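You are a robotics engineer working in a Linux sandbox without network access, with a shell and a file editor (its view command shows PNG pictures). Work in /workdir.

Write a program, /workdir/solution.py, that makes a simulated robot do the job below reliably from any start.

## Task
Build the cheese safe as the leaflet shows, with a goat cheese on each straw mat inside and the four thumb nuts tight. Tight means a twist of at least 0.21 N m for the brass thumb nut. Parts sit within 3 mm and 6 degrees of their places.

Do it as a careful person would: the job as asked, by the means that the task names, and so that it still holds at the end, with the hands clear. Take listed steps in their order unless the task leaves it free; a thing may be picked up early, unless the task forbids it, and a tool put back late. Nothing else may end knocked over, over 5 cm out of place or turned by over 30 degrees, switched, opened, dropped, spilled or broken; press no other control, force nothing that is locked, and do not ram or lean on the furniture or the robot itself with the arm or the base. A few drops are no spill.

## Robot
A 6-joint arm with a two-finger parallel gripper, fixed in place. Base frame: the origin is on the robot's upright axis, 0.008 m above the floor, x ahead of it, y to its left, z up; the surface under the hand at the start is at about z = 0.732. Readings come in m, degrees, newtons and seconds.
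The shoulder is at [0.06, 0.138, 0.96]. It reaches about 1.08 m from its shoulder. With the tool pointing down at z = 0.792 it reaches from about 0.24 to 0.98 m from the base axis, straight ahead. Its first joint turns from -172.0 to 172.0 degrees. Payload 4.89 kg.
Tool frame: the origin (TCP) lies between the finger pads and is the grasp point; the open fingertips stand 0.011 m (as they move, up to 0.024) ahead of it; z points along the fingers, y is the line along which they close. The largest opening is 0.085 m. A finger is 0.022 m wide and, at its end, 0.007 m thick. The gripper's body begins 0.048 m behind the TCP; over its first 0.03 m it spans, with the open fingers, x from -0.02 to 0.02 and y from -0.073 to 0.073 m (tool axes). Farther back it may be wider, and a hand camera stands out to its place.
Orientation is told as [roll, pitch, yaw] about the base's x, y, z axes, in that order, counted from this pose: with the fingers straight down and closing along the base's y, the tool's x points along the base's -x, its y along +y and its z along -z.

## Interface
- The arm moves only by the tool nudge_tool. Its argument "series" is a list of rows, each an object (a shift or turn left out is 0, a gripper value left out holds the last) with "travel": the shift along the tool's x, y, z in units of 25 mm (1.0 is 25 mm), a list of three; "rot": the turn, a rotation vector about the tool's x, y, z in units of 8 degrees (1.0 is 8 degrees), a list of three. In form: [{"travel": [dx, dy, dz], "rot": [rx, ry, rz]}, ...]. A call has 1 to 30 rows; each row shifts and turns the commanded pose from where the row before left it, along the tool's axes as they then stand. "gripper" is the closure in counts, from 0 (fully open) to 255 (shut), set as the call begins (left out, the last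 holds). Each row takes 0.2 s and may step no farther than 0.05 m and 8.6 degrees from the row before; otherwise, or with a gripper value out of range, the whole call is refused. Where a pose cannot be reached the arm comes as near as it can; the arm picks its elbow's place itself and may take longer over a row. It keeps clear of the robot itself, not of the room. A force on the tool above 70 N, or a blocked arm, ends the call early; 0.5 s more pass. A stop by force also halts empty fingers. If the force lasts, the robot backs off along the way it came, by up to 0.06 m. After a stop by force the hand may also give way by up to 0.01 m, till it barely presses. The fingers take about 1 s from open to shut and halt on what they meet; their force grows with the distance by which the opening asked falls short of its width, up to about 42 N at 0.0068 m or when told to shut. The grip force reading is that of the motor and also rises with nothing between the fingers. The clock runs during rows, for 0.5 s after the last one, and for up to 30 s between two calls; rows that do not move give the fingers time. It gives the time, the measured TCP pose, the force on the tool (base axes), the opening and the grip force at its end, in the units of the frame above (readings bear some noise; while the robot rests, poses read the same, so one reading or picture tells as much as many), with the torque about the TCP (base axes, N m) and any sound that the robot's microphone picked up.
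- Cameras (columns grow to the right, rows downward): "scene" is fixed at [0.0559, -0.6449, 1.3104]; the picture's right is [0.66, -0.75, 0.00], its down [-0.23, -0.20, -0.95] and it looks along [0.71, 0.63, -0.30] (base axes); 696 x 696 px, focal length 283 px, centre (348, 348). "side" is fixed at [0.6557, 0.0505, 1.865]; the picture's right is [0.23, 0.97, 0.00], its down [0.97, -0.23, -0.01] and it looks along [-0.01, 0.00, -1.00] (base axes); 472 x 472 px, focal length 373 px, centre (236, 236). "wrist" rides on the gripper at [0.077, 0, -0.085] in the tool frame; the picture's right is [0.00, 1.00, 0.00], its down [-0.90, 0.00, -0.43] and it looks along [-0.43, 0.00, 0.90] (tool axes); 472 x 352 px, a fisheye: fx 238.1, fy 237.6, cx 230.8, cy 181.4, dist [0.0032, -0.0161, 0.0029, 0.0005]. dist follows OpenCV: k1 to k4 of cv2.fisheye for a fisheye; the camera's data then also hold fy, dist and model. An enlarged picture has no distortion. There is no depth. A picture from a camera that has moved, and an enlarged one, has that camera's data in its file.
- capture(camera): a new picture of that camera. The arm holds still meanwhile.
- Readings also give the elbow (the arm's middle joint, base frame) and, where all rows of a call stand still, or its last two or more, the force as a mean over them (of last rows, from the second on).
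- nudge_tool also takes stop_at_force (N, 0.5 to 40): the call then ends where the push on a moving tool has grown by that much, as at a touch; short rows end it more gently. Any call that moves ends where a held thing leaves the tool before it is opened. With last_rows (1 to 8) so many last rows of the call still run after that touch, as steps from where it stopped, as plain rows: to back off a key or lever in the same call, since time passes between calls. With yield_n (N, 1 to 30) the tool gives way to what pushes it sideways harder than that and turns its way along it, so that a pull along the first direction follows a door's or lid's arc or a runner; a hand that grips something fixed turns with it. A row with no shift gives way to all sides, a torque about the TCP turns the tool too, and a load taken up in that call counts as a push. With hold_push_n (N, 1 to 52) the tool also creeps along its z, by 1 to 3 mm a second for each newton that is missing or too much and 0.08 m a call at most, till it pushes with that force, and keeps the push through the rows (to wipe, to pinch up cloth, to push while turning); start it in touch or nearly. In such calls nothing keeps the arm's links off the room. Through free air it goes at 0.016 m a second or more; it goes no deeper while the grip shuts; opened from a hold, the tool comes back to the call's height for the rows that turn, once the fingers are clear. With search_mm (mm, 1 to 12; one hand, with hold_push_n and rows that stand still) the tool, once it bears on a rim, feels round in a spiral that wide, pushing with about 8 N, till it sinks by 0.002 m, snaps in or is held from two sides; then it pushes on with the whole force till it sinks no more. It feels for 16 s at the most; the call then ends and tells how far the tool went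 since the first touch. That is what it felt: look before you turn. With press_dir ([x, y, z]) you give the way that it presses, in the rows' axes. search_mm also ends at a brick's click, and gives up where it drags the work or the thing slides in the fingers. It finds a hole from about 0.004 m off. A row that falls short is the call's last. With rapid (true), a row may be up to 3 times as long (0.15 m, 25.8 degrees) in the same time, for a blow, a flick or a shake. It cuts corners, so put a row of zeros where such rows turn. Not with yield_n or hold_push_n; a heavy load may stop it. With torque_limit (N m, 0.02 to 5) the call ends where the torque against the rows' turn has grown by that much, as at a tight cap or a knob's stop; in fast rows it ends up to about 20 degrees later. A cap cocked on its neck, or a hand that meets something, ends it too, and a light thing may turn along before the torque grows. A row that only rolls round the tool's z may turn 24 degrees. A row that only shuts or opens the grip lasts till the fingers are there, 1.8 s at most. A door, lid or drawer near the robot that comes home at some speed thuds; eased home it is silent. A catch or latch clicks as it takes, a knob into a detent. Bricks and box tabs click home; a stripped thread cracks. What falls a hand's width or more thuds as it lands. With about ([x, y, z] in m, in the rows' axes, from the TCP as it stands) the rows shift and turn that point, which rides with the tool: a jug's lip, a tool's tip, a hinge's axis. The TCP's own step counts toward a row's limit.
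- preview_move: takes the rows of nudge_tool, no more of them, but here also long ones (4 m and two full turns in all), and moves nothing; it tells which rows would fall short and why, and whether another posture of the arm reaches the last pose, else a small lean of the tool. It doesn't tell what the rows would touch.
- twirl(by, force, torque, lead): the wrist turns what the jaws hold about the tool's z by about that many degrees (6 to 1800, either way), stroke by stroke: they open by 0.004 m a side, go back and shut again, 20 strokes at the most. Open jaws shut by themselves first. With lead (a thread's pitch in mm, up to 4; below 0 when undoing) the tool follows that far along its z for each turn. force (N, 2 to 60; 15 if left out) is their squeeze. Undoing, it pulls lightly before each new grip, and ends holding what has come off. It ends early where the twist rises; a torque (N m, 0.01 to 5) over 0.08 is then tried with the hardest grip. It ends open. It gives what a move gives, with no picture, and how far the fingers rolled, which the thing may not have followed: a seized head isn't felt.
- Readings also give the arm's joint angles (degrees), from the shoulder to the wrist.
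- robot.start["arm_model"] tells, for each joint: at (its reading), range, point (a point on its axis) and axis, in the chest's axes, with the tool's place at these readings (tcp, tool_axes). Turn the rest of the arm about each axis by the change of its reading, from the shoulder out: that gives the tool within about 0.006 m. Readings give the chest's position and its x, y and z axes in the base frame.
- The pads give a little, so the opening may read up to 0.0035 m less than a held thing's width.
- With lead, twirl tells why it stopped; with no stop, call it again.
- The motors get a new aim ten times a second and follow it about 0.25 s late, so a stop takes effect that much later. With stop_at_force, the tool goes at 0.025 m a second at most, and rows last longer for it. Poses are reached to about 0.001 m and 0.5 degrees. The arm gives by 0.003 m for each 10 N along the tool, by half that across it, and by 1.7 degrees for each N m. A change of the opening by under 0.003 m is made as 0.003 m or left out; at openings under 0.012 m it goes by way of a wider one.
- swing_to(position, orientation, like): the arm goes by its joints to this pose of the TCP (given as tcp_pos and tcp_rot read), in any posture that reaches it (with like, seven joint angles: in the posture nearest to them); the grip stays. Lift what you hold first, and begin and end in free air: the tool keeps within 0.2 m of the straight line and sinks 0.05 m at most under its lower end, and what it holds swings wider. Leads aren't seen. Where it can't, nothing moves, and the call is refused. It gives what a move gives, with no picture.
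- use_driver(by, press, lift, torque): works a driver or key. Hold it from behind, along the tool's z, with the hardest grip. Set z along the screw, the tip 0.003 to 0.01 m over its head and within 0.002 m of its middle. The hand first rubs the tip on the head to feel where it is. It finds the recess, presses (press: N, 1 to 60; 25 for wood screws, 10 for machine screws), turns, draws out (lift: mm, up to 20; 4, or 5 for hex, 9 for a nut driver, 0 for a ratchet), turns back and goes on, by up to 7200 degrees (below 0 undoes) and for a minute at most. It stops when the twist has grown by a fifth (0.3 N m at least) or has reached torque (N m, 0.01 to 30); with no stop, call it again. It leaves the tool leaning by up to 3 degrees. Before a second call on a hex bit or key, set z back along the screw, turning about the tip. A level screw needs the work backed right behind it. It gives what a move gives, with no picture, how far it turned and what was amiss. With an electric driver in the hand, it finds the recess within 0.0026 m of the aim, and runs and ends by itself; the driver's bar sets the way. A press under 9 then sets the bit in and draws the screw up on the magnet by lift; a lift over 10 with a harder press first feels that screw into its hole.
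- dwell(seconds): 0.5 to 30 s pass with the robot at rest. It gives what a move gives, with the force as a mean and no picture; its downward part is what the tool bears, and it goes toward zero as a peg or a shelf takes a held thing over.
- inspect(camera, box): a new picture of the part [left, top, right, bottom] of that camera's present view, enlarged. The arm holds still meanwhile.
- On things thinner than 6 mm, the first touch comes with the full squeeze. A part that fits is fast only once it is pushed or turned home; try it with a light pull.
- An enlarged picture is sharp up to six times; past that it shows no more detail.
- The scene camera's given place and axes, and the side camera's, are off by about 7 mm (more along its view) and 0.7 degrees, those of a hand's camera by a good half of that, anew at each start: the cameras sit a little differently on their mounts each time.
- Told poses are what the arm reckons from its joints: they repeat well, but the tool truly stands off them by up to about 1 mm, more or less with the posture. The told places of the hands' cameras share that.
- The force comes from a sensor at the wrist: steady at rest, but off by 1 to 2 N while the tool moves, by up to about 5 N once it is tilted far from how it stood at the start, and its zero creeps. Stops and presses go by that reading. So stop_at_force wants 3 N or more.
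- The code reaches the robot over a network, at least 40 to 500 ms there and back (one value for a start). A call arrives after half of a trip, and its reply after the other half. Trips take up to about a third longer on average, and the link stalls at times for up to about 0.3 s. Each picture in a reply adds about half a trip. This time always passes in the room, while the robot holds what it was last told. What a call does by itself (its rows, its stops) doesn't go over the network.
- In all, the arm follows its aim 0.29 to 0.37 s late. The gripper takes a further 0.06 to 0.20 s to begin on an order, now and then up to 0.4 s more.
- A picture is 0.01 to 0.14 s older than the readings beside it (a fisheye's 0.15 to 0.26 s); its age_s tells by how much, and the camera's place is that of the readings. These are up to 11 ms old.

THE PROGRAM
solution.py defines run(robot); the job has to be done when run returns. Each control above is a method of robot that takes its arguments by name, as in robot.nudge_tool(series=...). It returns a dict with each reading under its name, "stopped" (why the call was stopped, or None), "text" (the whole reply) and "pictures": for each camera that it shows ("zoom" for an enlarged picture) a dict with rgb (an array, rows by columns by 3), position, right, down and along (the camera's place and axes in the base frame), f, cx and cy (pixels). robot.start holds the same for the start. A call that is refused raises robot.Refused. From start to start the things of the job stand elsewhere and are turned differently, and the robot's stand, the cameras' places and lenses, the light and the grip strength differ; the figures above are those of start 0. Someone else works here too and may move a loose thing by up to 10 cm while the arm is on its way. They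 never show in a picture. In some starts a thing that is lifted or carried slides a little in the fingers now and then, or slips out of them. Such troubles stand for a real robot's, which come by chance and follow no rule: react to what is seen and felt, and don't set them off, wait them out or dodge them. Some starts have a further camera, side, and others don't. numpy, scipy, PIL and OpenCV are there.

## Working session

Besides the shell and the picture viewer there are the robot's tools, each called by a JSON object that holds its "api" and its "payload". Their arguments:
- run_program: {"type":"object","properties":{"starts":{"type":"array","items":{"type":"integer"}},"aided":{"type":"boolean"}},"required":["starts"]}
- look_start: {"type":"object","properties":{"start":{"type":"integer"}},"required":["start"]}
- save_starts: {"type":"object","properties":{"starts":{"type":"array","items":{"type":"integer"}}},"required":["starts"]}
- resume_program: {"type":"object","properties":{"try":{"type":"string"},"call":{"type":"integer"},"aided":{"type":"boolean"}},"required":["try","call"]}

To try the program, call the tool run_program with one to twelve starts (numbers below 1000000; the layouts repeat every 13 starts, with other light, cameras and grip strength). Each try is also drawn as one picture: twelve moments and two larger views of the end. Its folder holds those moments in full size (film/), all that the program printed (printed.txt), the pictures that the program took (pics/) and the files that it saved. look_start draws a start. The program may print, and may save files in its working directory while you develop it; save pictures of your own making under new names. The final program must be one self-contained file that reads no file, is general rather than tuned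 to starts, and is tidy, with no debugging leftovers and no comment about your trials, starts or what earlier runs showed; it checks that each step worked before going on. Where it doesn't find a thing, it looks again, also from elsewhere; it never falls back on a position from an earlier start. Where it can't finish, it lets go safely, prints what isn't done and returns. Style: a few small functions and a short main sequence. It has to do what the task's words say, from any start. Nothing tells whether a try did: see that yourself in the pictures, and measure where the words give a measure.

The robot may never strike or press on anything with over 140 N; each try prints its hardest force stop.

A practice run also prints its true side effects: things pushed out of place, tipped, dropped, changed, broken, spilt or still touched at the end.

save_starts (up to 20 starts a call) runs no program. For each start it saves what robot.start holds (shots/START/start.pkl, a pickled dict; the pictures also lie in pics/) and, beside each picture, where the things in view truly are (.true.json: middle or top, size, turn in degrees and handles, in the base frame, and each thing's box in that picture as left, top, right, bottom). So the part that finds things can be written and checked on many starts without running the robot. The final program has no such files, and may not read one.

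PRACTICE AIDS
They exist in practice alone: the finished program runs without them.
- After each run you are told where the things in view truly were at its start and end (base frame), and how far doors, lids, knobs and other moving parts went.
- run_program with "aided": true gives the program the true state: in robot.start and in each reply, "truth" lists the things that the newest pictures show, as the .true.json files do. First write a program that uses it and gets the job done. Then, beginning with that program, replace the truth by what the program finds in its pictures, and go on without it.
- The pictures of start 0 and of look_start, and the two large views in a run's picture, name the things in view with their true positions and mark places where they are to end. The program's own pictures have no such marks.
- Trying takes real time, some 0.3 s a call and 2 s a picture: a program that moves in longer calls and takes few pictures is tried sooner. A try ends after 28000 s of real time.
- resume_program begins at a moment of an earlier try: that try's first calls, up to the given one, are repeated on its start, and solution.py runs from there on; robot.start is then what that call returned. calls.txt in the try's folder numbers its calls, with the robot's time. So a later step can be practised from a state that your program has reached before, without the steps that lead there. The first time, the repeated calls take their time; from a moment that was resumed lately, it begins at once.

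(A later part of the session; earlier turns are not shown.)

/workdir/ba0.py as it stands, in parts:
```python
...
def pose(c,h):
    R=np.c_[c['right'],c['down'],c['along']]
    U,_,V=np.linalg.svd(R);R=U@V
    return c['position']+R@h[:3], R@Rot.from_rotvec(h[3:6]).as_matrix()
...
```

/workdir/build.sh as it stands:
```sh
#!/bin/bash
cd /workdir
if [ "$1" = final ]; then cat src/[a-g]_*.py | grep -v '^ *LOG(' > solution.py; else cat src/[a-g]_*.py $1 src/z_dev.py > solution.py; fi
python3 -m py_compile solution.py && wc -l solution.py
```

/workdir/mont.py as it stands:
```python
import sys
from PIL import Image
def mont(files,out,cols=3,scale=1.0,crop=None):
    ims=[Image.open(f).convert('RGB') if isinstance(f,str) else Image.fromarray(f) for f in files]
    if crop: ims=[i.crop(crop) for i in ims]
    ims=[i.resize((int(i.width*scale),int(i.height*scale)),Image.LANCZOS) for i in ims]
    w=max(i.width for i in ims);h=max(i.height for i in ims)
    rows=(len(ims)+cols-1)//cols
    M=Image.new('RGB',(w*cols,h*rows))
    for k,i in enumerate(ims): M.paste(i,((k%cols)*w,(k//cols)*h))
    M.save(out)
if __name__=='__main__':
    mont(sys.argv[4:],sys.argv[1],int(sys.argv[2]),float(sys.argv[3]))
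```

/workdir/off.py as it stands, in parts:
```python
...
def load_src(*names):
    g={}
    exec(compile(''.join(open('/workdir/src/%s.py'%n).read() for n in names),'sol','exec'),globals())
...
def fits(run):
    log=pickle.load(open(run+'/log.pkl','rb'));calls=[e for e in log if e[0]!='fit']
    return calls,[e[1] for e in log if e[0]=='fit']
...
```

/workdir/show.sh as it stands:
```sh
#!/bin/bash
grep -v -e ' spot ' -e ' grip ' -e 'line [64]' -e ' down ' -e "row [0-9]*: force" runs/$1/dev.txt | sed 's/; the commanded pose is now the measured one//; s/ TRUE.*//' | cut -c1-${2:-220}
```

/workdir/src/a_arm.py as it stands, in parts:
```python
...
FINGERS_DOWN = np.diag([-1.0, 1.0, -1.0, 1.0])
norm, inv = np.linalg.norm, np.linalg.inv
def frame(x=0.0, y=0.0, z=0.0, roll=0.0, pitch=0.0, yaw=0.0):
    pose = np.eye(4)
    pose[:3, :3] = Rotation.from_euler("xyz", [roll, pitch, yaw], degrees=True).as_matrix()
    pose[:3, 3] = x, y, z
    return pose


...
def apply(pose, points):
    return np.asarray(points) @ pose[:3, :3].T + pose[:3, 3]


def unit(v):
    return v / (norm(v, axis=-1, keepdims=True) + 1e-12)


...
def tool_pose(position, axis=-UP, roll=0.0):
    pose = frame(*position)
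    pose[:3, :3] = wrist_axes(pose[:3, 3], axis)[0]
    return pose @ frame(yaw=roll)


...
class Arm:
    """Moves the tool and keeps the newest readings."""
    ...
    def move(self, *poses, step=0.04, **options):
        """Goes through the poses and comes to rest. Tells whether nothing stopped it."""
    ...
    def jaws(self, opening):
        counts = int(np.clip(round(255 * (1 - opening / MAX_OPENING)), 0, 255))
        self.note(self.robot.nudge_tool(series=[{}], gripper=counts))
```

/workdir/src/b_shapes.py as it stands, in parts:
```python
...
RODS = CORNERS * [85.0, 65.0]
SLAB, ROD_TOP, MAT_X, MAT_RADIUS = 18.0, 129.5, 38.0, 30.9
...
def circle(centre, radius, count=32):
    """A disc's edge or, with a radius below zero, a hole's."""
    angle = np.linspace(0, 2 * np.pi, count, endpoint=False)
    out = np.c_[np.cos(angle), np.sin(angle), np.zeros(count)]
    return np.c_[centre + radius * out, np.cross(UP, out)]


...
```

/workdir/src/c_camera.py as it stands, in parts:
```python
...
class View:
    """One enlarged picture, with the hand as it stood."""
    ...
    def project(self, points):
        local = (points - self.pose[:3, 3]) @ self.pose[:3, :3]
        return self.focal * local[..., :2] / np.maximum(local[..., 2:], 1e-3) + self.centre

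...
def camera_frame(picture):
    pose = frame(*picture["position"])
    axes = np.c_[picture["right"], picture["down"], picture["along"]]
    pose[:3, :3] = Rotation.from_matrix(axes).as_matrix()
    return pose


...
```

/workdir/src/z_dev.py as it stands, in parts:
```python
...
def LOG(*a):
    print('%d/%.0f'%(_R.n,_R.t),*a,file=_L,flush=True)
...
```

```bash
cd /workdir && cat src/f_work.py src/z_dev.py; ls src runs; cat ov.py off.py
```

```text
# ---------------------------------------------------------------- choosing a grip

@dataclass
class Seat:
    """Where a part belongs on the base, and the corners by which that is measured."""
    kind: Kind
    place: tuple
    corners: tuple = ()

    def poses(self, bench):
        turns = range(0, 360, self.kind.symmetry)
        return [bench.on_base(*self.place) @ frame(yaw=turn) for turn in turns]


def hand_points(opening):
    """Points on the fingers, knuckles, palm, body and camera, in the tool's frame."""
    tip, pad = 1000 * fingertip(opening), 500 * opening
    boxes = ((-11, 11, pad, pad + 9, tip - 37, tip), (-18, 18, pad + 3, pad + 31, -78, tip - 40),
             (-20, 20, 0, 40, -78, -48), (-40, 40, 0, 40, -150, -78), (50, 105, 0, 30, -120, -65))
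    half = np.array([point for box in boxes for point in
                     product(*(np.linspace(*box[k:k + 2], 4) for k in (0, 2, 4)))])
    return np.r_[half, half * [1, -1, 1]] / 1000


def awkwardness(bench, tool, lift, hand):
    """A cost that grows as the hand comes near to things or to the end of its roll."""
    if not (reachable(tool) and reachable(raised(tool, lift))):
        return np.inf
    points = apply(tool, hand)
    gaps = [thing.distance(points, bench.camera.mm).min()
            for thing in bench.obstacles() if gap(thing.pose, tool) < 0.28]
    gaps = np.r_[gaps, points[:, 2].min() - bench.table()]
    crowding = (30 * np.exp(-gaps / 0.006) + 300 * (gaps < 0.001)).sum()
    return crowding + (posture(tool)[1] / 100) ** 2


def plan_grip(bench, part, seat, opening):
    """The tool's pose to take a part, and the part's pose in the tool once it is gripped."""
    kind, mm, hand = part.kind, bench.camera.mm, hand_points(opening)
    behind = fingertip(kind.width * mm) - 0.011
    lowest, best = np.inf, None
    for lean in sorted(range(-50, 51, 5), key=abs):
        for yaw in range(0, 360, 90 if kind is POST else kind.symmetry):
            if abs(lean) >= lowest:
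                return best
            grip = (frame(yaw=yaw) @ FINGERS_DOWN
                    @ frame(kind.pinch[0] * mm, 0, -kind.pinch[1] * mm, pitch=lean) @ frame(z=-behind))
            foot = frame(z=-kind.size[2] * mm, yaw=yaw)
            to_seat = min(awkwardness(bench, goal @ grip, kind.entry * mm + 0.02, hand)
                          for goal in seat.poses(bench))
            for rock in (0, -1.5, 1.5, -3, 3) if kind.floor else (0,):
                tool = part.pose @ foot @ frame(roll=rock) @ inv(foot) @ grip
                cost = abs(lean) + 4 * abs(rock) + to_seat + awkwardness(bench, tool, 0.03, hand)
                if cost < lowest:
                    lowest, best = cost, (tool, inv(grip))
                    LOG('   grip', lean, yaw, rock, '%.1f %.1f' % (cost, to_seat))
    if best is None:
        raise Trouble(f"the {kind.name} is out of reach")
    return best


# ---------------------------------------------------------------- taking and seating parts

def levelled(pose):
    return frame(*pose[:3, 3], yaw=yaw_of(pose)) if lean_of(pose) < 5 else pose


def take(bench, seat):
    """Finds a part for a seat and grips it."""
    arm, camera, kind = bench.arm, bench.camera, seat.kind
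    width = kind.width * camera.mm
    part, from_above = bench.find(kind)
    tool, in_hand = plan_grip(bench, part, seat, width + 0.014)
    arm.jaws(width + 0.014)
    bench.travel(within_reach(raised(tool, 0.04)))
    views = [from_above, bench.snap(part.pose[:3, 3], 0.6 * kind.size[0] * camera.mm + 0.015)]
    pose, quality = camera.fit(views, kind.outline, part.pose, ANYHOW)
    still = camera.fit(views[1:], kind.outline, pose, SHIFTED, 1)[1]
    LOG(' take', kind.name, _f(pose), _f(inv(part.pose) @ pose), '%.2f %.2f' % (quality, still), TRUE(kind, pose))
    if still < 0.55:
        raise Trouble(f"the {kind.name} has moved")
    tool = levelled(pose) @ inv(part.pose) @ tool
    arm.move(raised(tool, 0.03))
    free = arm.move(tool, step=0.005, stop_at_force=6)
    LOG(' down', free, _f(inv(tool) @ arm.pose), arm.force)
    if not free and gap(arm.pose, tool) > 0.003:
        raise Trouble(f"the fingers met something beside the {kind.name}")
    arm.jaws(width - 0.0025 if kind is CHEESE else 0.0)
    LOG(' shut', arm.opening, width, arm.squeeze, arm.force)
    if abs(arm.opening - width) > 0.004:
        raise Trouble(f"the fingers missed the {kind.name}")
    bench.loose.remove(part)
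    bench.held = Part(kind, in_hand)
    arm.move(raised(arm.pose, 0.025), step=0.008)


def between_grooves(bench, goal, corners):
    """A panel's place, set by the grooves of its two posts as they really stand."""
    grooves = []
    for corner in corners:
        post, _ = bench.sight(POST, bench.on_base(*POST_SEATS[corner].place))
        both = apply(post, np.eye(3)[:2] * 10 * bench.camera.mm)
        grooves.append(min(apply(inv(goal), both), key=norm))
    (x, y, _), (dx, dy, _) = np.mean(grooves, 0), grooves[0] - grooves[1]
    LOG('  grooves %.2f %.2f %.2f span %.2f' % (x * 1e3, y * 1e3, np.degrees(dy / dx), dx / bench.camera.mm))
    return goal @ frame(x, y, yaw=np.degrees(dy / dx))


def sight_seat(bench, seat):
    """Measures where a part has to go."""
    kind = seat.kind
    if kind in (CHEESE, POST):
        bench.sight(BASE, bench.base)
    goal = bench.on_base(*seat.place)
    if kind in (SHORT_PANEL, LONG_PANEL):
        return between_grooves(bench, goal, seat.corners)
    if kind in (NUT, POST):
        bench.sight(ROD, bench.on_base(*seat.place[:2], ROD_TOP))
    return goal


def line_up(bench, goal):
    """Brings the held part's foot just above where it would be at a pose."""
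    arm, held, mm = bench.arm, bench.held, bench.camera.mm
    tool, foot = goal @ inv(held.pose), held.corners(mm)[1::2]
    arm.move(raised(tool, 0.009))
    for height in (6, 4, 2.5):
        arm.edge_toward(raised(tool, height / 1000), foot.mean(0))
        miss = apply(arm.pose, foot) - apply(tool, foot)
        LOG('   line', height, np.round(miss @ goal[:3, :3] * 1e3, 2)[[0, 3]].tolist(), np.round(turn_between(tool, arm.pose), 2))


def seat_part(bench, seat, goal):
    """Carries the held part to its seat and lowers it until it rests there."""
    arm, kind, mm = bench.arm, seat.kind, bench.camera.mm
    hand, grip = hand_points(kind.width * mm + 0.01), inv(bench.held.pose)
    goal = min((goal @ frame(yaw=turn) for turn in range(0, 360, kind.symmetry)),
               key=lambda pose: awkwardness(bench, pose @ grip, kind.entry * mm, hand))
    entry = raised(goal, kind.entry * mm)

    def height():
        return (arm.pose @ bench.held.pose)[2, 3] - goal[2, 3]

    bench.travel(within_reach(raised(entry @ inv(bench.held.pose), 0.02)))
    for attempt in range(3):
        bench.measure_held()
        line_up(bench, entry)
        for _ in range(4):
            if kind is POST and height() < 0.1:
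                arm.move(raised(goal @ frame(0.0006, 0.0006), max(height(), 0.012)) @ inv(bench.held.pose))
                LOG('  inward', arm.force, arm.moment, _f(inv(goal) @ arm.pose @ bench.held.pose))
            free = arm.lower(height() + (0.012 if kind is NUT else 0.003), 0.002, 5)
            LOG('  lower', free, '%.1f' % (height() / mm), arm.force, arm.moment, _f(inv(goal) @ arm.pose @ bench.held.pose), TRUE(kind, arm.pose @ bench.held.pose))
            if height() < 0.002:
                return
            down = (-UP @ arm.pose[:3, :3]).tolist()
            arm.note(arm.robot.nudge_tool(series=[{}], hold_push_n=8, search_mm=3, press_dir=down))
            LOG('  search', '%.1f' % (height() / mm), arm.force, arm.moment, _f(inv(goal) @ arm.pose @ bench.held.pose))
            if height() < 0.002:
                return
        arm.move(raised(arm.pose, kind.entry * mm + 0.012 - height()), step=0.01)
    raise Trouble(f"the {kind.name} does not go into its place")


def let_go(bench):
    arm = bench.arm
    arm.jaws(min(arm.opening + 0.012, MAX_OPENING))
    bench.held = None
    arm.move(within_reach(raised(arm.pose, 0.04)), step=0.01)


def check_seated(bench, seat):
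    """Looks whether the part sits in its place. If not, it counts as loose again."""
    pose, quality = bench.sight(seat.kind, bench.on_base(*seat.place))
    bench.fitted.append(Part(seat.kind, pose))


def tighten(bench):
    arm = bench.arm
    for _ in range(4):
        reply = arm.note(arm.robot.twirl(by=1800, force=15, torque=0.3, lead=1.0))
        LOG(' twirl', reply["text"], TRUE(NUT, arm.pose))
        bench.camera.snap(apply(arm.pose, [0, 0, 0.02]), 0.03)
        if reply["stopped"]:
            break


def fit_part(bench, seat):
    for _ in range(5):
        try:
            goal = sight_seat(bench, seat)
            take(bench, seat)
            seat_part(bench, seat, goal)
            if seat.kind is NUT:
                tighten(bench)
            let_go(bench)
            return check_seated(bench, seat)
        except Trouble as trouble:
            print(f"Trying again: {trouble}.")
            LOG('TROUBLE', trouble)
            if "no loose" in str(trouble):
                raise
            if bench.held and not isinstance(trouble, Dropped):
                raise
            let_go(bench)
    raise Trouble(f"a {seat.kind.name} could not be fitted")


POST_SEATS = [Seat(POST, (*RODS[k], POST_HEIGHT, 180 + 90 * k), (k,)) for k in range(4)]
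SEATS = ([Seat(CHEESE, (side * MAT_X, 0, CHEESE.size[2]), (k,)) for k, side in enumerate((1, -1))]
         + POST_SEATS
         + [Seat(kind, (*(RODS[k] + RODS[k - 1]) / 2, PANEL_HEIGHT, 90 + 90 * k), (k - 1, k))
            for kind, k in ((SHORT_PANEL, 0), (SHORT_PANEL, 2), (LONG_PANEL, 1), (LONG_PANEL, 3))]
         + [Seat(ROOF, (0, 0, POST_HEIGHT + ROOF_THICKNESS))]
         + [Seat(NUT, (*RODS[k], ROD_TOP + NUT.size[2]), (k,)) for k in range(4)])


def run(robot):
    bench = Bench(Arm(robot))
    try:
        bench.measure_base()
        bench.survey({seat.kind for seat in SEATS})
        for seat in SEATS:
            fit_part(bench, seat)
    except Trouble as trouble:
        print(f"Not finished: {trouble}.")


import pickle as _pk, time as _time, traceback as _tb
_TN={'cheese':'round goat cheese','post':'grooved post','short panel':'short mesh panel','long panel':'long mesh panel','roof':'cheese safe roof','thumb nut':'brass thumb nut','base':'cheese safe base'}
_R=None;_L=None
def LOG(*a):
    print('%d/%.0f'%(_R.n,_R.t),*a,file=_L,flush=True)
def TRUE(kind,pose):
    T=[t for t in (_R.truth or []) if t['name']==_TN.get(kind.name)]
    if not T: return ''
    t=min(T,key=lambda t:norm(pose[:3,3]-t['centre']))
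    return 'TRUE %s yaw %s tilt %s z %s'%(t['centre'],t['yaw'],t['tilt'],t['foot_top_z'])
class _Rec:
    def __init__(s,robot):
        s._r=robot;s.start=robot.start;s.Refused=robot.Refused;s.log=[('start',{},s.strip(robot.start))];s.n=0;s.truth=robot.start.get('truth');s.t=0
    def strip(s,r):
        r=dict(r);r['pictures']={k:{a:b for a,b in v.items() if a!='rgb'} for k,v in r.get('pictures',{}).items()};return r
    def __getattr__(s,name):
        def call(**kw):
            r=getattr(s._r,name)(**kw);s.n+=1
            s.log.append((name,kw,s.strip(r)));s.truth=r.get('truth');s.t=r.get('t',s.t)
            if name=='inspect': cv2.imwrite('z%03d.jpg'%s.n,r['pictures']['zoom']['rgb'][...,::-1],[cv2.IMWRITE_JPEG_QUALITY,96,cv2.IMWRITE_JPEG_SAMPLING_FACTOR,cv2.IMWRITE_JPEG_SAMPLING_FACTOR_444])
            extra=[l for l in r['text'].split('\n') if l.split(':')[0] not in('t','tcp_pos','tcp_rot','force','moment','grip_width','gripper_force','joint angles','elbow','chest position','chest axes') and 'of its own' not in l and 'mean' not in l[:30] and 'joints allow' not in l]
            if (extra or r['stopped']) and name!='twirl': LOG('      [%s]'%name,'STOP' if r['stopped'] else '',[e.replace("the force on the tool changed by as much as was asked; the commanded pose now lies on the row's line, as far along as the tool got",'force') for e in extra])
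            return r
        return call
def _f(p):
    e=Rotation.from_matrix(p[:3,:3]).as_euler('xyz',degrees=True)
    return '(%.2f %.2f %.2f | %.2f %.2f %.2f)'%(*(p[:3,3]*1e3),*e)
_run=run
def run(robot):
    global _R,_L
    _R=_Rec(robot);_L=open('dev.txt','w')
    try: _run(_R)
    except Exception: LOG(_tb.format_exc());raise
    finally: _pk.dump(_R.log,open('log.pkl','wb'))
import sys as _sys
_fit=Camera.fit;_FITS=[]
def _fit2(self,views,outline,pose,spread,reach=4.0,axes=None):
    out=_fit(self,views,outline,pose,spread,reach,axes)
    _R.log.append(('fit',dict(who=_sys._getframe(1).f_code.co_name,n=_R.n,views=[(v.n,np.packbits(v.clear),v.tool,v.opening) for v in views],outline=getattr(outline,'__name__',None) or (outline.func.__name__,outline.args),pose=pose,spread=spread,reach=reach,axes=axes,out=out,mm=self.mm,mount=self.mount),{}))
    return out
Camera.fit=_fit2
_vi=View.__init__
def _vi2(self,*a):
    _vi(self,*a);self.n=_R.n
View.__init__=_vi2
runs:
002_start0
003_start0
005_start0
005_start9
006_start9
007_start0
008_start0
009_start0
010_start0
010_start1
010_start11
010_start2
010_start5
010_start6
011_start1
011_start5
012_start1
013_start1
013_start5
014_start1
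014_start3
014_start6
015_start0
015_start2
015_start3
015_start4
015_start7
015_start8

src:
a_arm.py
b_shapes.py
c_camera.py
d_spot.py
dev_head.py
e_bench.py
f_work.py
old_core.py
x_q.py
x_survey.py
z_dev.py
# usage: ov.py run who|n1,n2 [cols scale max]
exec(open('off.py').read());load_src('a_arm','b_shapes','c_camera','d_spot')
from mont import mont
run=glob.glob('runs/'+sys.argv[1])[0];calls,FS=fits(run);sel=sys.argv[2].split(',');ims=[]
cols,k,mx=(int(sys.argv[3]),float(sys.argv[4]),int(sys.argv[5])) if len(sys.argv)>3 else (3,1,6)
for F in FS:
    if F['who'] in sel or str(F['n']) in sel:
        for v in views_of(run,calls,F): ims.append(overlay(v,outline_of(F),F['out'][0],F['mm'],k,'%s %.2f'%(F['who'],F['out'][1])))
mont(ims[:mx] if mx>0 else ims[mx:],'pics/m.png',cols,1)
import pickle,glob,json,sys,time
from PIL import Image
def load_src(*names):
    g={}
    exec(compile(''.join(open('/workdir/src/%s.py'%n).read() for n in names),'sol','exec'),globals())
def zooms(run):
    log=pickle.load(open(run+'/log.pkl','rb'));files=sorted(glob.glob(run+'/pics/*_zoom.png'),key=lambda f:int(f.split('/')[-1].split('_')[0]));out=[];k=0
    for n,(name,kw,r) in enumerate(log):
        if 'tcp_pos' in r: tool=frame(*r['tcp_pos'],*r['tcp_rot'])@FINGERS_DOWN;op=r['grip_width']
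        if name=='inspect':
            p=dict(r['pictures']['zoom']);p['rgb']=np.array(Image.open(files[k]).convert('RGB'));k+=1
            out.append((p,tool,op))
    return out
def truth(s): return json.load(open('/workdir/shots/%d/pics/000_side.true.json'%(s%13)))['things']
def _f(p):
    e=Rotation.from_matrix(p[:3,:3]).as_euler('xyz',degrees=True)
    return '(%.1f %.1f %.1f | %.1f %.1f %.1f)'%(*(p[:3,3]*1e3),*e)
TN={'cheese':'round goat cheese','post':'grooved post','short panel':'short mesh panel','long panel':'long mesh panel','roof':'cheese safe roof','thumb nut':'brass thumb nut','base':'cheese safe base'}
def fits(run):
    log=pickle.load(open(run+'/log.pkl','rb'));calls=[e for e in log if e[0]!='fit']
    return calls,[e[1] for e in log if e[0]=='fit']
def views_of(run,calls,F):
    V=[]
    for n,clear,tool,op in F['views']:
        p=dict(calls[n][2]['pictures']['zoom']);p['rgb']=np.array(Image.open(run+'/z%03d.jpg'%n).convert('RGB'))
        v=View(p,F['mount'],tool,op);v.clear=np.unpackbits(clear)[:v.clear.size].reshape(v.clear.shape);v.n=n;V.append(v)
    return V
def outline_of(F):
    o=F['outline'];return globals()[o] if isinstance(o,str) else partial(globals()[o[0]],*o[1])
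def cam_of(F):
    cam=Camera.__new__(Camera);cam.mm=F['mm'];cam.mount=F['mount'];return cam
def overlay(v,outline,pose,mm,k=1,label=''):
    e=outline(apply(inv(pose),v.pose[:3,3])/mm);P=apply(pose,e[:,:3]*mm);px=v.project(P)
    w=max(2,.0005*v.focal/gap(v.pose,pose));f,nr,st=v.edges_near(P,e[:,3:]@pose[:3,:3].T,w);ok=(abs(((px-f)*nr).sum(1))<.6*w)&(st>3.5);seen=v.shows(P)
    im=cv2.resize(v.rgb.astype(np.uint8),None,fx=k,fy=k,interpolation=cv2.INTER_CUBIC)
    for p,o,s in zip(px,ok,seen):
        if abs(p).max()<2000: cv2.circle(im,tuple(int(x) for x in np.rint(((p+.5)*k-.5)*16)),20,(0,0,255) if not s else (0,255,0) if o else (255,0,0),-1,cv2.LINE_AA,4)
    cv2.putText(im,'%d %s'%(v.n,label),(4,16),0,.55,(0,255,255),2)
    return im
```

```bash
cd /workdir && ./show.sh 015_start2 200 | tail -60; cat runs/015_start2/printed.txt; ls runs/015_start2 | head -20
```

```text
18/37 base (577.04 390.96 761.41 | -0.12 -0.09 96.60) 0.9607005553182401 0.0009813187458555023 (-0.78 3.60 5.31 | -0.37 -0.08 -0.09)
32/91  sight base (-0.26 0.23 -0.36 | -0.01 0.06 -0.01) 0.97
38/102  take cheese (385.85 159.63 775.32 | -0.25 0.26 -0.04) (-0.16 0.15 0.51 | -0.25 0.26 -0.04) 1.00 1.00
41/108  shut 0.0493 0.04936033291653176 3.8 [0.3 0.  0.4]
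43/114       [nudge_tool] STOP ['heard: thud', 'stopped in row 15: the held thing left the tool']
43/114 TROUBLE a part slipped out of the fingers
47/120  sight base (-0.07 -0.02 -0.34 | -0.01 0.07 -0.04) 0.97
53/131  take cheese (397.06 408.20 775.59 | 0.29 -1.03 -0.03) (-0.40 0.00 0.85 | 0.29 -1.03 -0.04) 1.00 1.00
56/137  shut 0.0493 0.04936033291653176 4.1 [0.  0.1 0.9]
60/144  in hand (1.36 -0.42 -0.11 | -0.77 -2.40 -0.01) 0.90
64/150    line 2.5 [[-0.25, -0.11, 2.19], [-0.2, -0.16, 2.06]] [-0.29  0.19  0.05]
65/152   lower False 0.0 [0.2 0.7 0.7] [-0.05  0.04  0.01] (0.25 -0.19 0.02 | 0.16 0.31 -0.06)
69/158  sight cheese (-0.28 -0.46 1.01 | 0.00 0.00 -0.00) 1.00
71/161  sight base (0.14 0.09 -0.09 | 0.01 0.06 -0.02) 0.97
89/195  take cheese (469.59 284.67 775.39 | 0.72 0.30 -0.03) (-0.01 -0.29 0.39 | 0.72 0.30 -0.03) 0.98 1.00
91/198 TROUBLE the fingers met something beside the cheese
95/206  sight base (-0.04 0.11 -0.43 | -0.02 0.06 -0.02) 0.96
101/215  take cheese (469.75 284.75 775.38 | 0.43 0.70 -0.04) (0.08 -0.17 0.20 | 0.44 0.70 -0.04) 0.97 1.00
103/218 TROUBLE the fingers met something beside the cheese
107/225  sight base (-0.02 0.17 -0.19 | -0.02 0.06 -0.03) 0.96
113/235  take cheese (469.30 284.43 775.44 | 1.00 -0.16 -0.02) (-0.12 -0.47 0.44 | 1.00 -0.16 -0.02) 0.97 0.99
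115/238 TROUBLE the fingers met something beside the cheese
119/245  sight base (-0.29 0.14 -0.29 | -0.02 0.06 -0.02) 0.96
125/255  take cheese (469.25 284.73 775.52 | -0.09 -0.64 -0.03) (-0.40 -0.06 0.42 | -0.09 -0.64 -0.03) 1.00 1.00
126/257       [nudge_tool] STOP ['stops so far: 1, the hardest at 70 N', 'stopped in row 3: the force on the tool passed its limit at 70 N (the readings are from after the stop)']
127/258 TROUBLE the fingers met something beside the cheese
128/260       [nudge_tool]  ['stops so far: 1, the hardest at 70 N']
129/262       [nudge_tool]  ['stops so far: 1, the hardest at 70 N']
130/265       [nudge_tool]  ['stops so far: 1, the hardest at 70 N']
131/265  sight base (0.14 0.31 -0.13 | -0.02 0.06 -0.01) 0.98
132/269       [nudge_tool]  ['stops so far: 1, the hardest at 70 N']
135/273       [nudge_tool]  ['stops so far: 1, the hardest at 70 N']
136/276       [nudge_tool]  ['stops so far: 1, the hardest at 70 N']
137/276  take cheese (469.04 284.69 775.77 | 0.20 -0.93 -0.01) (-0.40 -0.17 0.86 | 0.20 -0.93 -0.01) 1.00 1.00
138/277       [nudge_tool]  ['stops so far: 1, the hardest at 70 N']
139/278 TROUBLE the fingers met something beside the cheese
140/280       [nudge_tool]  ['stops so far: 1, the hardest at 70 N']
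141/282       [nudge_tool]  ['stops so far: 1, the hardest at 70 N']
Trying again: a part slipped out of the fingers.
Trying again: the fingers met something beside the cheese.
Trying again: the fingers met something beside the cheese.
Trying again: the fingers met something beside the cheese.
Trying again: the fingers met something beside the cheese.
Trying again: the fingers met something beside the cheese.
Not finished: a cheese could not be fitted.
calls.txt
dev.txt
film
film.png
log.pkl
pics
printed.txt
solution.py
z002.jpg
z004.jpg
z006.jpg
z008.jpg
z010.jpg
z012.jpg
z014.jpg
z016.jpg
z018.jpg
z020.jpg
z022.jpg
z024.jpg
```

View /workdir/start0/pics/000_side.png

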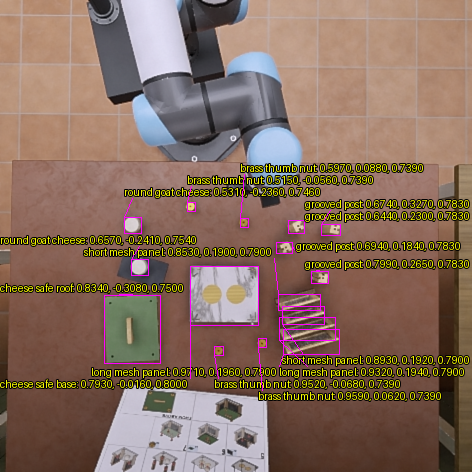

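```bash
cd /workdir && sed -n '/^89\//,/^93\//p' runs/015_start2/dev.txt | cut -c1-250; grep -n ' grip ' runs/015_start2/dev.txt | sed -n 1,20p; python3 ov.py 015_start2 89,125 2 1 4
```

```text
89/195  take cheese (469.59 284.67 775.39 | 0.72 0.30 -0.03) (-0.01 -0.29 0.39 | 0.72 0.30 -0.03) 0.98 1.00 TRUE [0.47, 0.285, 0.759] yaw -41.0 tilt 0 z [0.744, 0.775]
91/198       [nudge_tool] STOP ['stopped in row 3: force']
91/198  down False (0.19 0.13 -30.43 | -0.30 -0.60 -0.13) [-1.7 -0.3  3. ]
91/198 TROUBLE the fingers met something beside the cheese
95/206  sight base (-0.04 0.11 -0.43 | -0.02 0.06 -0.02) 0.96 TRUE [0.577, 0.391, 0.816] yaw -83.0 tilt 0 z [0.744, 0.888]
97/209    spot cheese (469.68 284.92 775.19 | -0.00 0.00 -0.00) 0.92 1.00
98/209    grip 0 0 0 27.1 6.8
101/215  take cheese (469.75 284.75 775.38 | 0.43 0.70 -0.04) (0.08 -0.17 0.20 | 0.44 0.70 -0.04) 0.97 1.00 TRUE [0.47, 0.285, 0.759] yaw -41.0 tilt 0 z [0.744, 0.775]
103/218       [nudge_tool] STOP ['stopped in row 3: force']
103/218  down False (-0.15 0.55 -30.83 | -0.10 -0.30 -0.04) [-1.8 -0.4  2.2]
103/218 TROUBLE the fingers met something beside the cheese
107/225  sight base (-0.02 0.17 -0.19 | -0.02 0.06 -0.03) 0.96 TRUE [0.577, 0.391, 0.816] yaw -83.0 tilt 0 z [0.744, 0.888]
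109/228    spot cheese (469.42 284.90 775.00 | -0.00 0.00 0.00) 0.93 1.00
110/228    grip 0 0 0 26.9 6.8
113/235  take cheese (469.30 284.43 775.44 | 1.00 -0.16 -0.02) (-0.12 -0.47 0.44 | 1.00 -0.16 -0.02) 0.97 0.99 TRUE [0.47, 0.285, 0.759] yaw -41.0 tilt 0 z [0.744, 0.775]
115/238       [nudge_tool] STOP ['stopped in row 2: force']
115/238  down False (-0.01 -0.53 -30.27 | -0.40 -0.50 -0.02) [-1.  -1.   0.9]
115/238 TROUBLE the fingers met something beside the cheese
119/245  sight base (-0.29 0.14 -0.29 | -0.02 0.06 -0.02) 0.96 TRUE [0.577, 0.391, 0.816] yaw -83.0 tilt 0 z [0.744, 0.888]
121/249    spot cheese (469.65 284.79 775.10 | -0.00 0.00 0.00) 0.92 1.00
122/249    grip 0 0 0 27.1 6.8
125/255  take cheese (469.25 284.73 775.52 | -0.09 -0.64 -0.03) (-0.40 -0.06 0.42 | -0.09 -0.64 -0.03) 1.00 1.00 TRUE [0.47, 0.285, 0.759] yaw -41.0 tilt 0 z [0.744, 0.775]
126/257       [nudge_tool] STOP ['stops so far: 1, the hardest at 70 N', 'stopped in row 3: the force on the tool passed its limit at 70 N (the readings are from after the stop); the commanded pose is now the measured one']
127/258       [nudge_tool] STOP ['stops so far: 1, the hardest at 70 N', 'stopped in row 3: force']
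127/258  down False (-0.35 0.07 -30.89 | 0.20 -0.10 0.17) [ 0.9 -0.2  1.9]
127/258 TROUBLE the fingers met something beside the cheese
128/260       [nudge_tool]  ['stops so far: 1, the hardest at 70 N']
129/262       [nudge_tool]  ['stops so far: 1, the hardest at 70 N']
130/265       [nudge_tool]  ['stops so far: 1, the hardest at 70 N']
131/265  sight base (0.14 0.31 -0.13 | -0.02 0.06 -0.01) 0.98 TRUE [0.577, 0.391, 0.816] yaw -83.0 tilt 0 z [0.744, 0.888]
132/269       [nudge_tool]  ['stops so far: 1, the hardest at 70 N']
133/269    spot cheese (469.45 284.86 774.91 | -0.00 0.00 0.00) 0.93 1.00
134/269    grip 0 0 0 27.0 6.8
135/273       [nudge_tool]  ['stops so far: 1, the hardest at 70 N']
136/276       [nudge_tool]  ['stops so far: 1, the hardest at 70 N']
137/276  take cheese (469.04 284.69 775.77 | 0.20 -0.93 -0.01) (-0.40 -0.17 0.86 | 0.20 -0.93 -0.01) 1.00 1.00 TRUE [0.47, 0.285, 0.759] yaw -41.0 tilt 0 z [0.744, 0.775]
138/277       [nudge_tool]  ['stops so far: 1, the hardest at 70 N']
139/278       [nudge_tool] STOP ['stops so far: 1, the hardest at 70 N', 'stopped in row 3: force']
139/278  down False (-0.56 0.71 -30.05 | -0.10 -0.60 -0.11) [0.2 0.1 0.9]
139/278 TROUBLE the fingers met something beside the cheese
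140/280       [nudge_tool]  ['stops so far: 1, the hardest at 70 N']
141/282       [nudge_tool]  ['stops so far: 1, the hardest at 70 N']
27:35/95    grip 0 0 0 20.5 6.9
36:50/123    grip 0 0 0 20.8 6.9
37:50/123    grip 0 30 0 20.6 6.9
54:86/188    grip 0 0 0 27.1 6.8
61:98/209    grip 0 0 0 27.1 6.8
68:110/228    grip 0 0 0 26.9 6.8
75:122/249    grip 0 0 0 27.1 6.8
87:134/269    grip 0 0 0 27.0 6.8
```

View /workdir/pics/m.png

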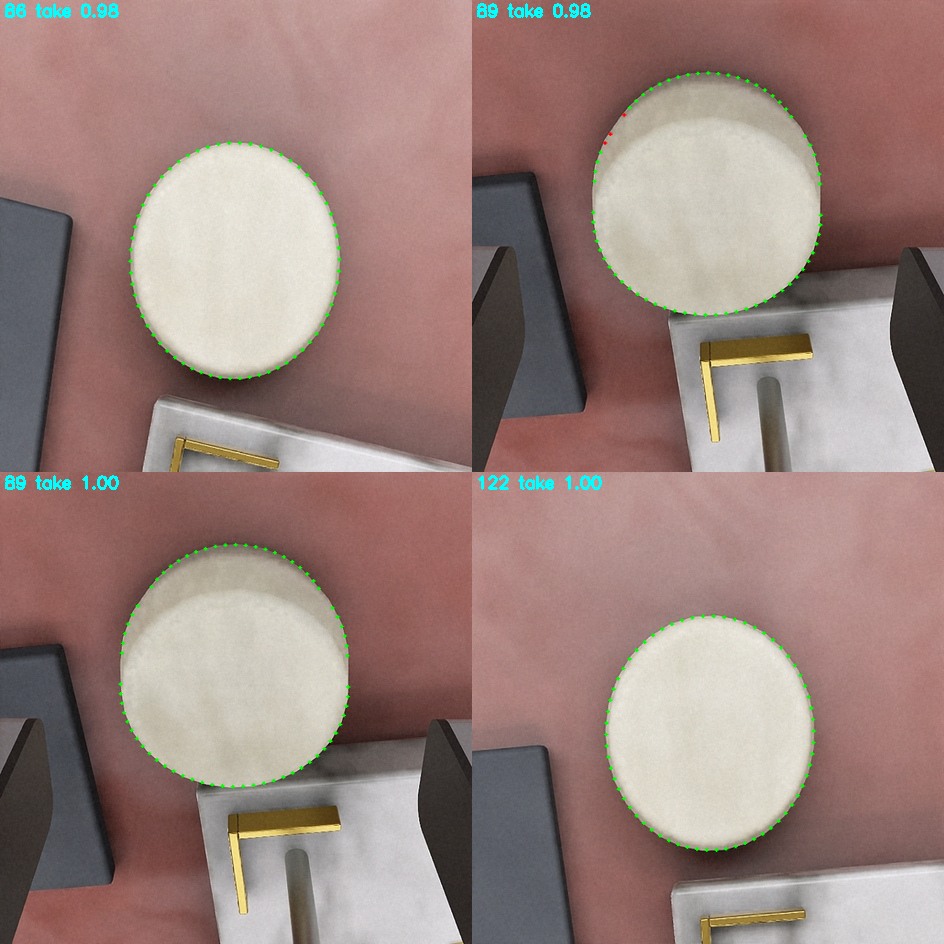

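```bash
cd /workdir && ls runs/015_start2/film; python3 - <<'E'
exec(open('off.py').read());load_src('a_arm','b_shapes','c_camera','d_spot')
calls,FS=fits('runs/015_start2')
base=frame(.57704,.39096,.76141,-.12,-.09,96.6);mm=0.00098132
for n in (91,103,115,126,127,139):
    r=calls[n][2];tool=frame(*r['tcp_pos'],*r['tcp_rot'])@FINGERS_DOWN
    tips=apply(inv(tool)@base,np.c_[RODS,[ROD_TOP]*4]*mm)
    print(n,np.round(tips[np.argmin(norm(tips,axis=1))]*1e3,1),r['force'],r['moment'])
E
```

```text
00_0s.png
01_22s.png
02_42s.png
03_59s.png
04_83s.png
05_106s.png
06_127s.png
07_152s.png
08_184s.png
09_209s.png
10_249s.png
11_282s.png
91 [-54.5  16.1 -83.5] [-1.7, -0.3, 3.0] [0.04, -0.29, 0.0]
103 [-53.6  15.4 -83.4] [-1.8, -0.4, 2.2] [0.05, -0.27, 0.0]
115 [-54.5  17.2 -83.6] [-1.0, -1.0, 0.9] [0.06, -0.09, -0.05]
126 [-53.6  15.6 -83.3] [0.1, 0.5, 0.1] [-0.1, 0.02, 0.01]
127 [-53.5  15.6 -83.5] [0.9, -0.2, 1.9] [0.01, 0.02, -0.02]
139 [-54.3  15.2 -83.5] [0.2, 0.1, 0.9] [-0.04, 0.02, 0.02]
```

View /workdir/runs/015_start2/film.png

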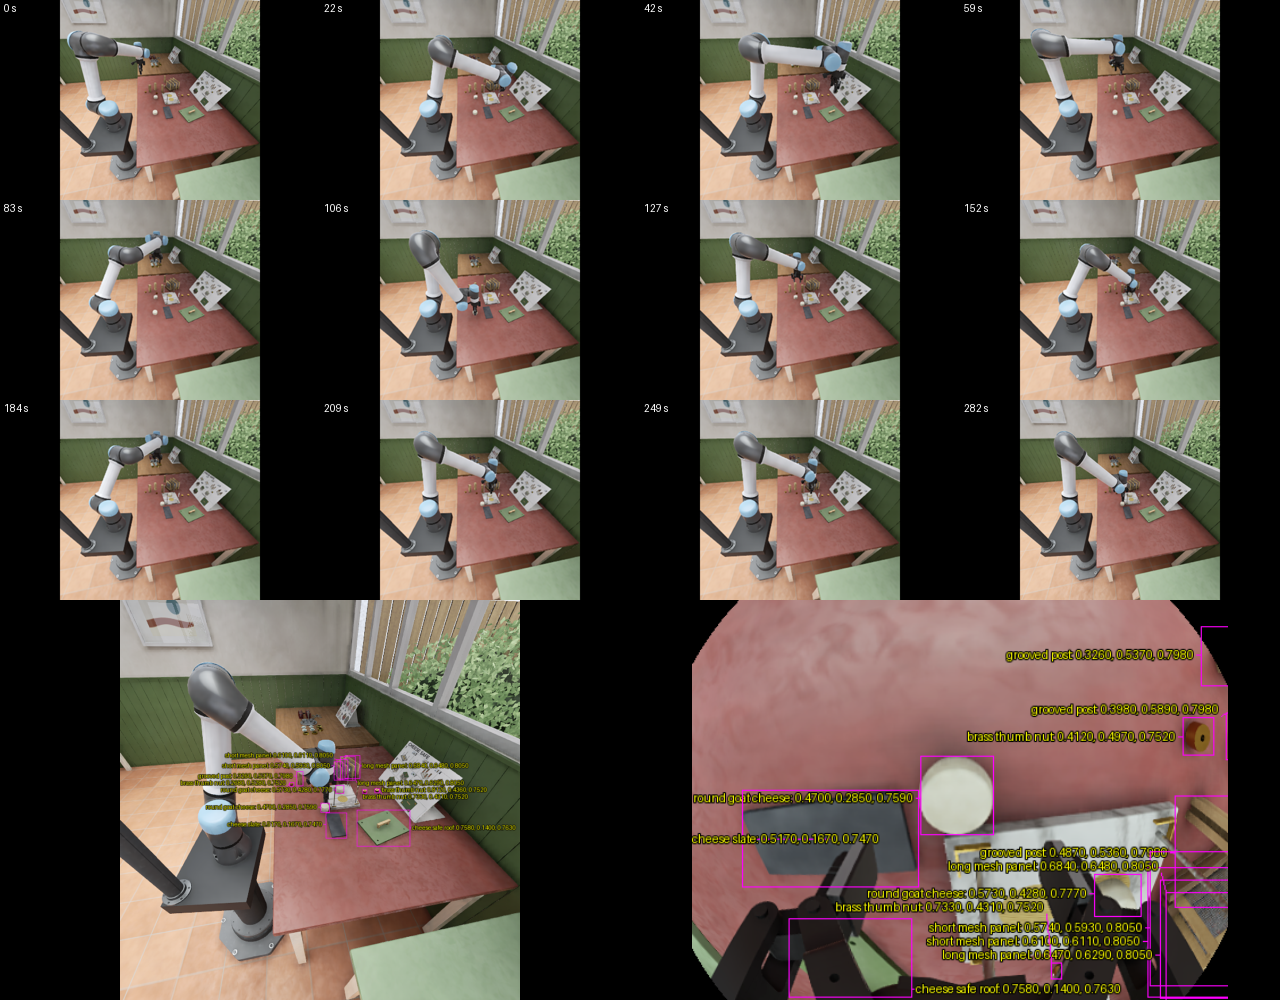

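```bash
cd /workdir && cat > src/x_hand.py <<'E'
def run(robot):
    arm=Arm(robot)
    sc=robot.start['pictures']['scene'];C=camera_frame(sc)
    p=C[:3,3]+0.5*unit(np.array([.55,.1,1.1])-C[:3,3]);p[2]=1.15
    LOG(p,C)
    for roll in (0,45,90,135):
        arm.move(tool_pose(p,roll=roll))
        if roll==90: arm.jaws(0.02)
        x,y,z=apply(inv(C)@arm.pose,[0,0,-0.1]);u,v=sc['f']*x/z+sc['cx'],sc['f']*y/z+sc['cy'];h=sc['f']*0.16/z
        robot.inspect(camera='scene',box=[int(u-h),int(v-h),int(u+h),int(v+h)])
E
./build.sh src/x_hand.py
```

```text
980 solution.py
```

{"api": "run_program", "payload": {"starts": [0]}}

```text
start 0: the program ran to its end; ended at 14 s after 9 calls; force stops 0; side effects: none; picture: runs/016_start0/film.png
truly, at the start (base frame, m): grooved post middle [0.694, 0.184, 0.783], turned -77.0 degrees; grooved post middle [0.644, 0.23, 0.783], turned 15.0 degrees; grooved post middle [0.799, 0.265, 0.783], turned 162.0 degrees; grooved post middle [0.674, 0.327, 0.783], turned 65.0 degrees; short mesh panel middle [0.853, 0.19, 0.79], turned -87.0 degrees; short mesh panel middle [0.893, 0.192, 0.79], turned -87.0 degrees; long mesh panel middle [0.932, 0.194, 0.79], turned -87.0 degrees; long mesh panel middle [0.971, 0.196, 0.79], turned -87.0 degrees; round goat cheese middle [0.657, -0.241, 0.754], turned 119.0 degrees; round goat cheese middle [0.531, -0.236, 0.746], turned -97.0 degrees; cheese safe roof middle [0.834, -0.308, 0.75], turned 170.0 degrees; brass thumb nut middle [0.515, -0.056, 0.739], turned 79.0 degrees; brass thumb nut middle [0.597, 0.088, 0.739], turned 79.0 degrees; brass thumb nut middle [0.952, -0.068, 0.739], turned 68.0 degrees; brass thumb nut middle [0.959, 0.062, 0.739], turned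 -148.0 degrees; cheese safe base middle [0.793, -0.016, 0.8], turned -103.0 degrees
truly, at the end (base frame, m): grooved post middle [0.694, 0.184, 0.783], turned -77.0 degrees; grooved post middle [0.644, 0.23, 0.783], turned 15.0 degrees; grooved post middle [0.799, 0.265, 0.783], turned 162.0 degrees; grooved post middle [0.674, 0.327, 0.783], turned 65.0 degrees; short mesh panel middle [0.853, 0.19, 0.79], turned -87.0 degrees; short mesh panel middle [0.893, 0.192, 0.79], turned -87.0 degrees; long mesh panel middle [0.932, 0.194, 0.79], turned -87.0 degrees; long mesh panel middle [0.971, 0.196, 0.79], turned -87.0 degrees; round goat cheese middle [0.657, -0.241, 0.754], turned 119.0 degrees; round goat cheese middle [0.531, -0.236, 0.746], turned -97.0 degrees; cheese safe roof middle [0.834, -0.308, 0.75], turned 170.0 degrees; brass thumb nut middle [0.515, -0.056, 0.739], turned 79.0 degrees; brass thumb nut middle [0.597, 0.088, 0.739], turned 79.0 degrees; brass thumb nut middle [0.952, -0.068, 0.739], turned 68.0 degrees; brass thumb nut middle [0.959, 0.062, 0.739], turned -148.0 degrees
```

```bash
cd /workdir && python3 - <<'E'
exec(open('off.py').read());load_src('a_arm','b_shapes','c_camera','d_spot')
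from mont import mont
run='runs/016_start0';calls,FS=fits(run);ims=[]
for n,(name,kw,r) in enumerate(calls):
    if 'tcp_pos' in r: tool=frame(*r['tcp_pos'],*r['tcp_rot'])@FINGERS_DOWN;op=r['grip_width']
    if name=='inspect':
        p=dict(r['pictures']['zoom']);p['rgb']=np.array(Image.open(run+'/z%03d.jpg'%n).convert('RGB'))
        v=View(p,np.eye(4),tool,op);im=(255*(p['rgb']/255.)**.55).astype(np.uint8)
        for z in range(0,-201,-50):
            for x in range(-100,101,50):
                cv2.circle(im,tuple(int(a) for a in v.project(apply(tool,np.array([x,0,z])/1e3))),2,(255,0,0) if x>0 else (0,0,255) if x<0 else (255,255,0),-1)
            for y in (-50,50):
                cv2.circle(im,tuple(int(a) for a in v.project(apply(tool,np.array([0,y,z])/1e3))),2,(0,255,0),-1)
        ims.append(im);print(im.shape,np.round(apply(inv(tool),v.pose[:3,3]),2))
mont(ims,'pics/m.png',2,1)
E
```

```text
(696, 696, 3) [-0.25 -0.42 -0.16]
(696, 696, 3) [-0.47 -0.12 -0.16]
(696, 696, 3) [-0.42  0.24 -0.16]
(696, 696, 3) [-0.12  0.47 -0.16]
```

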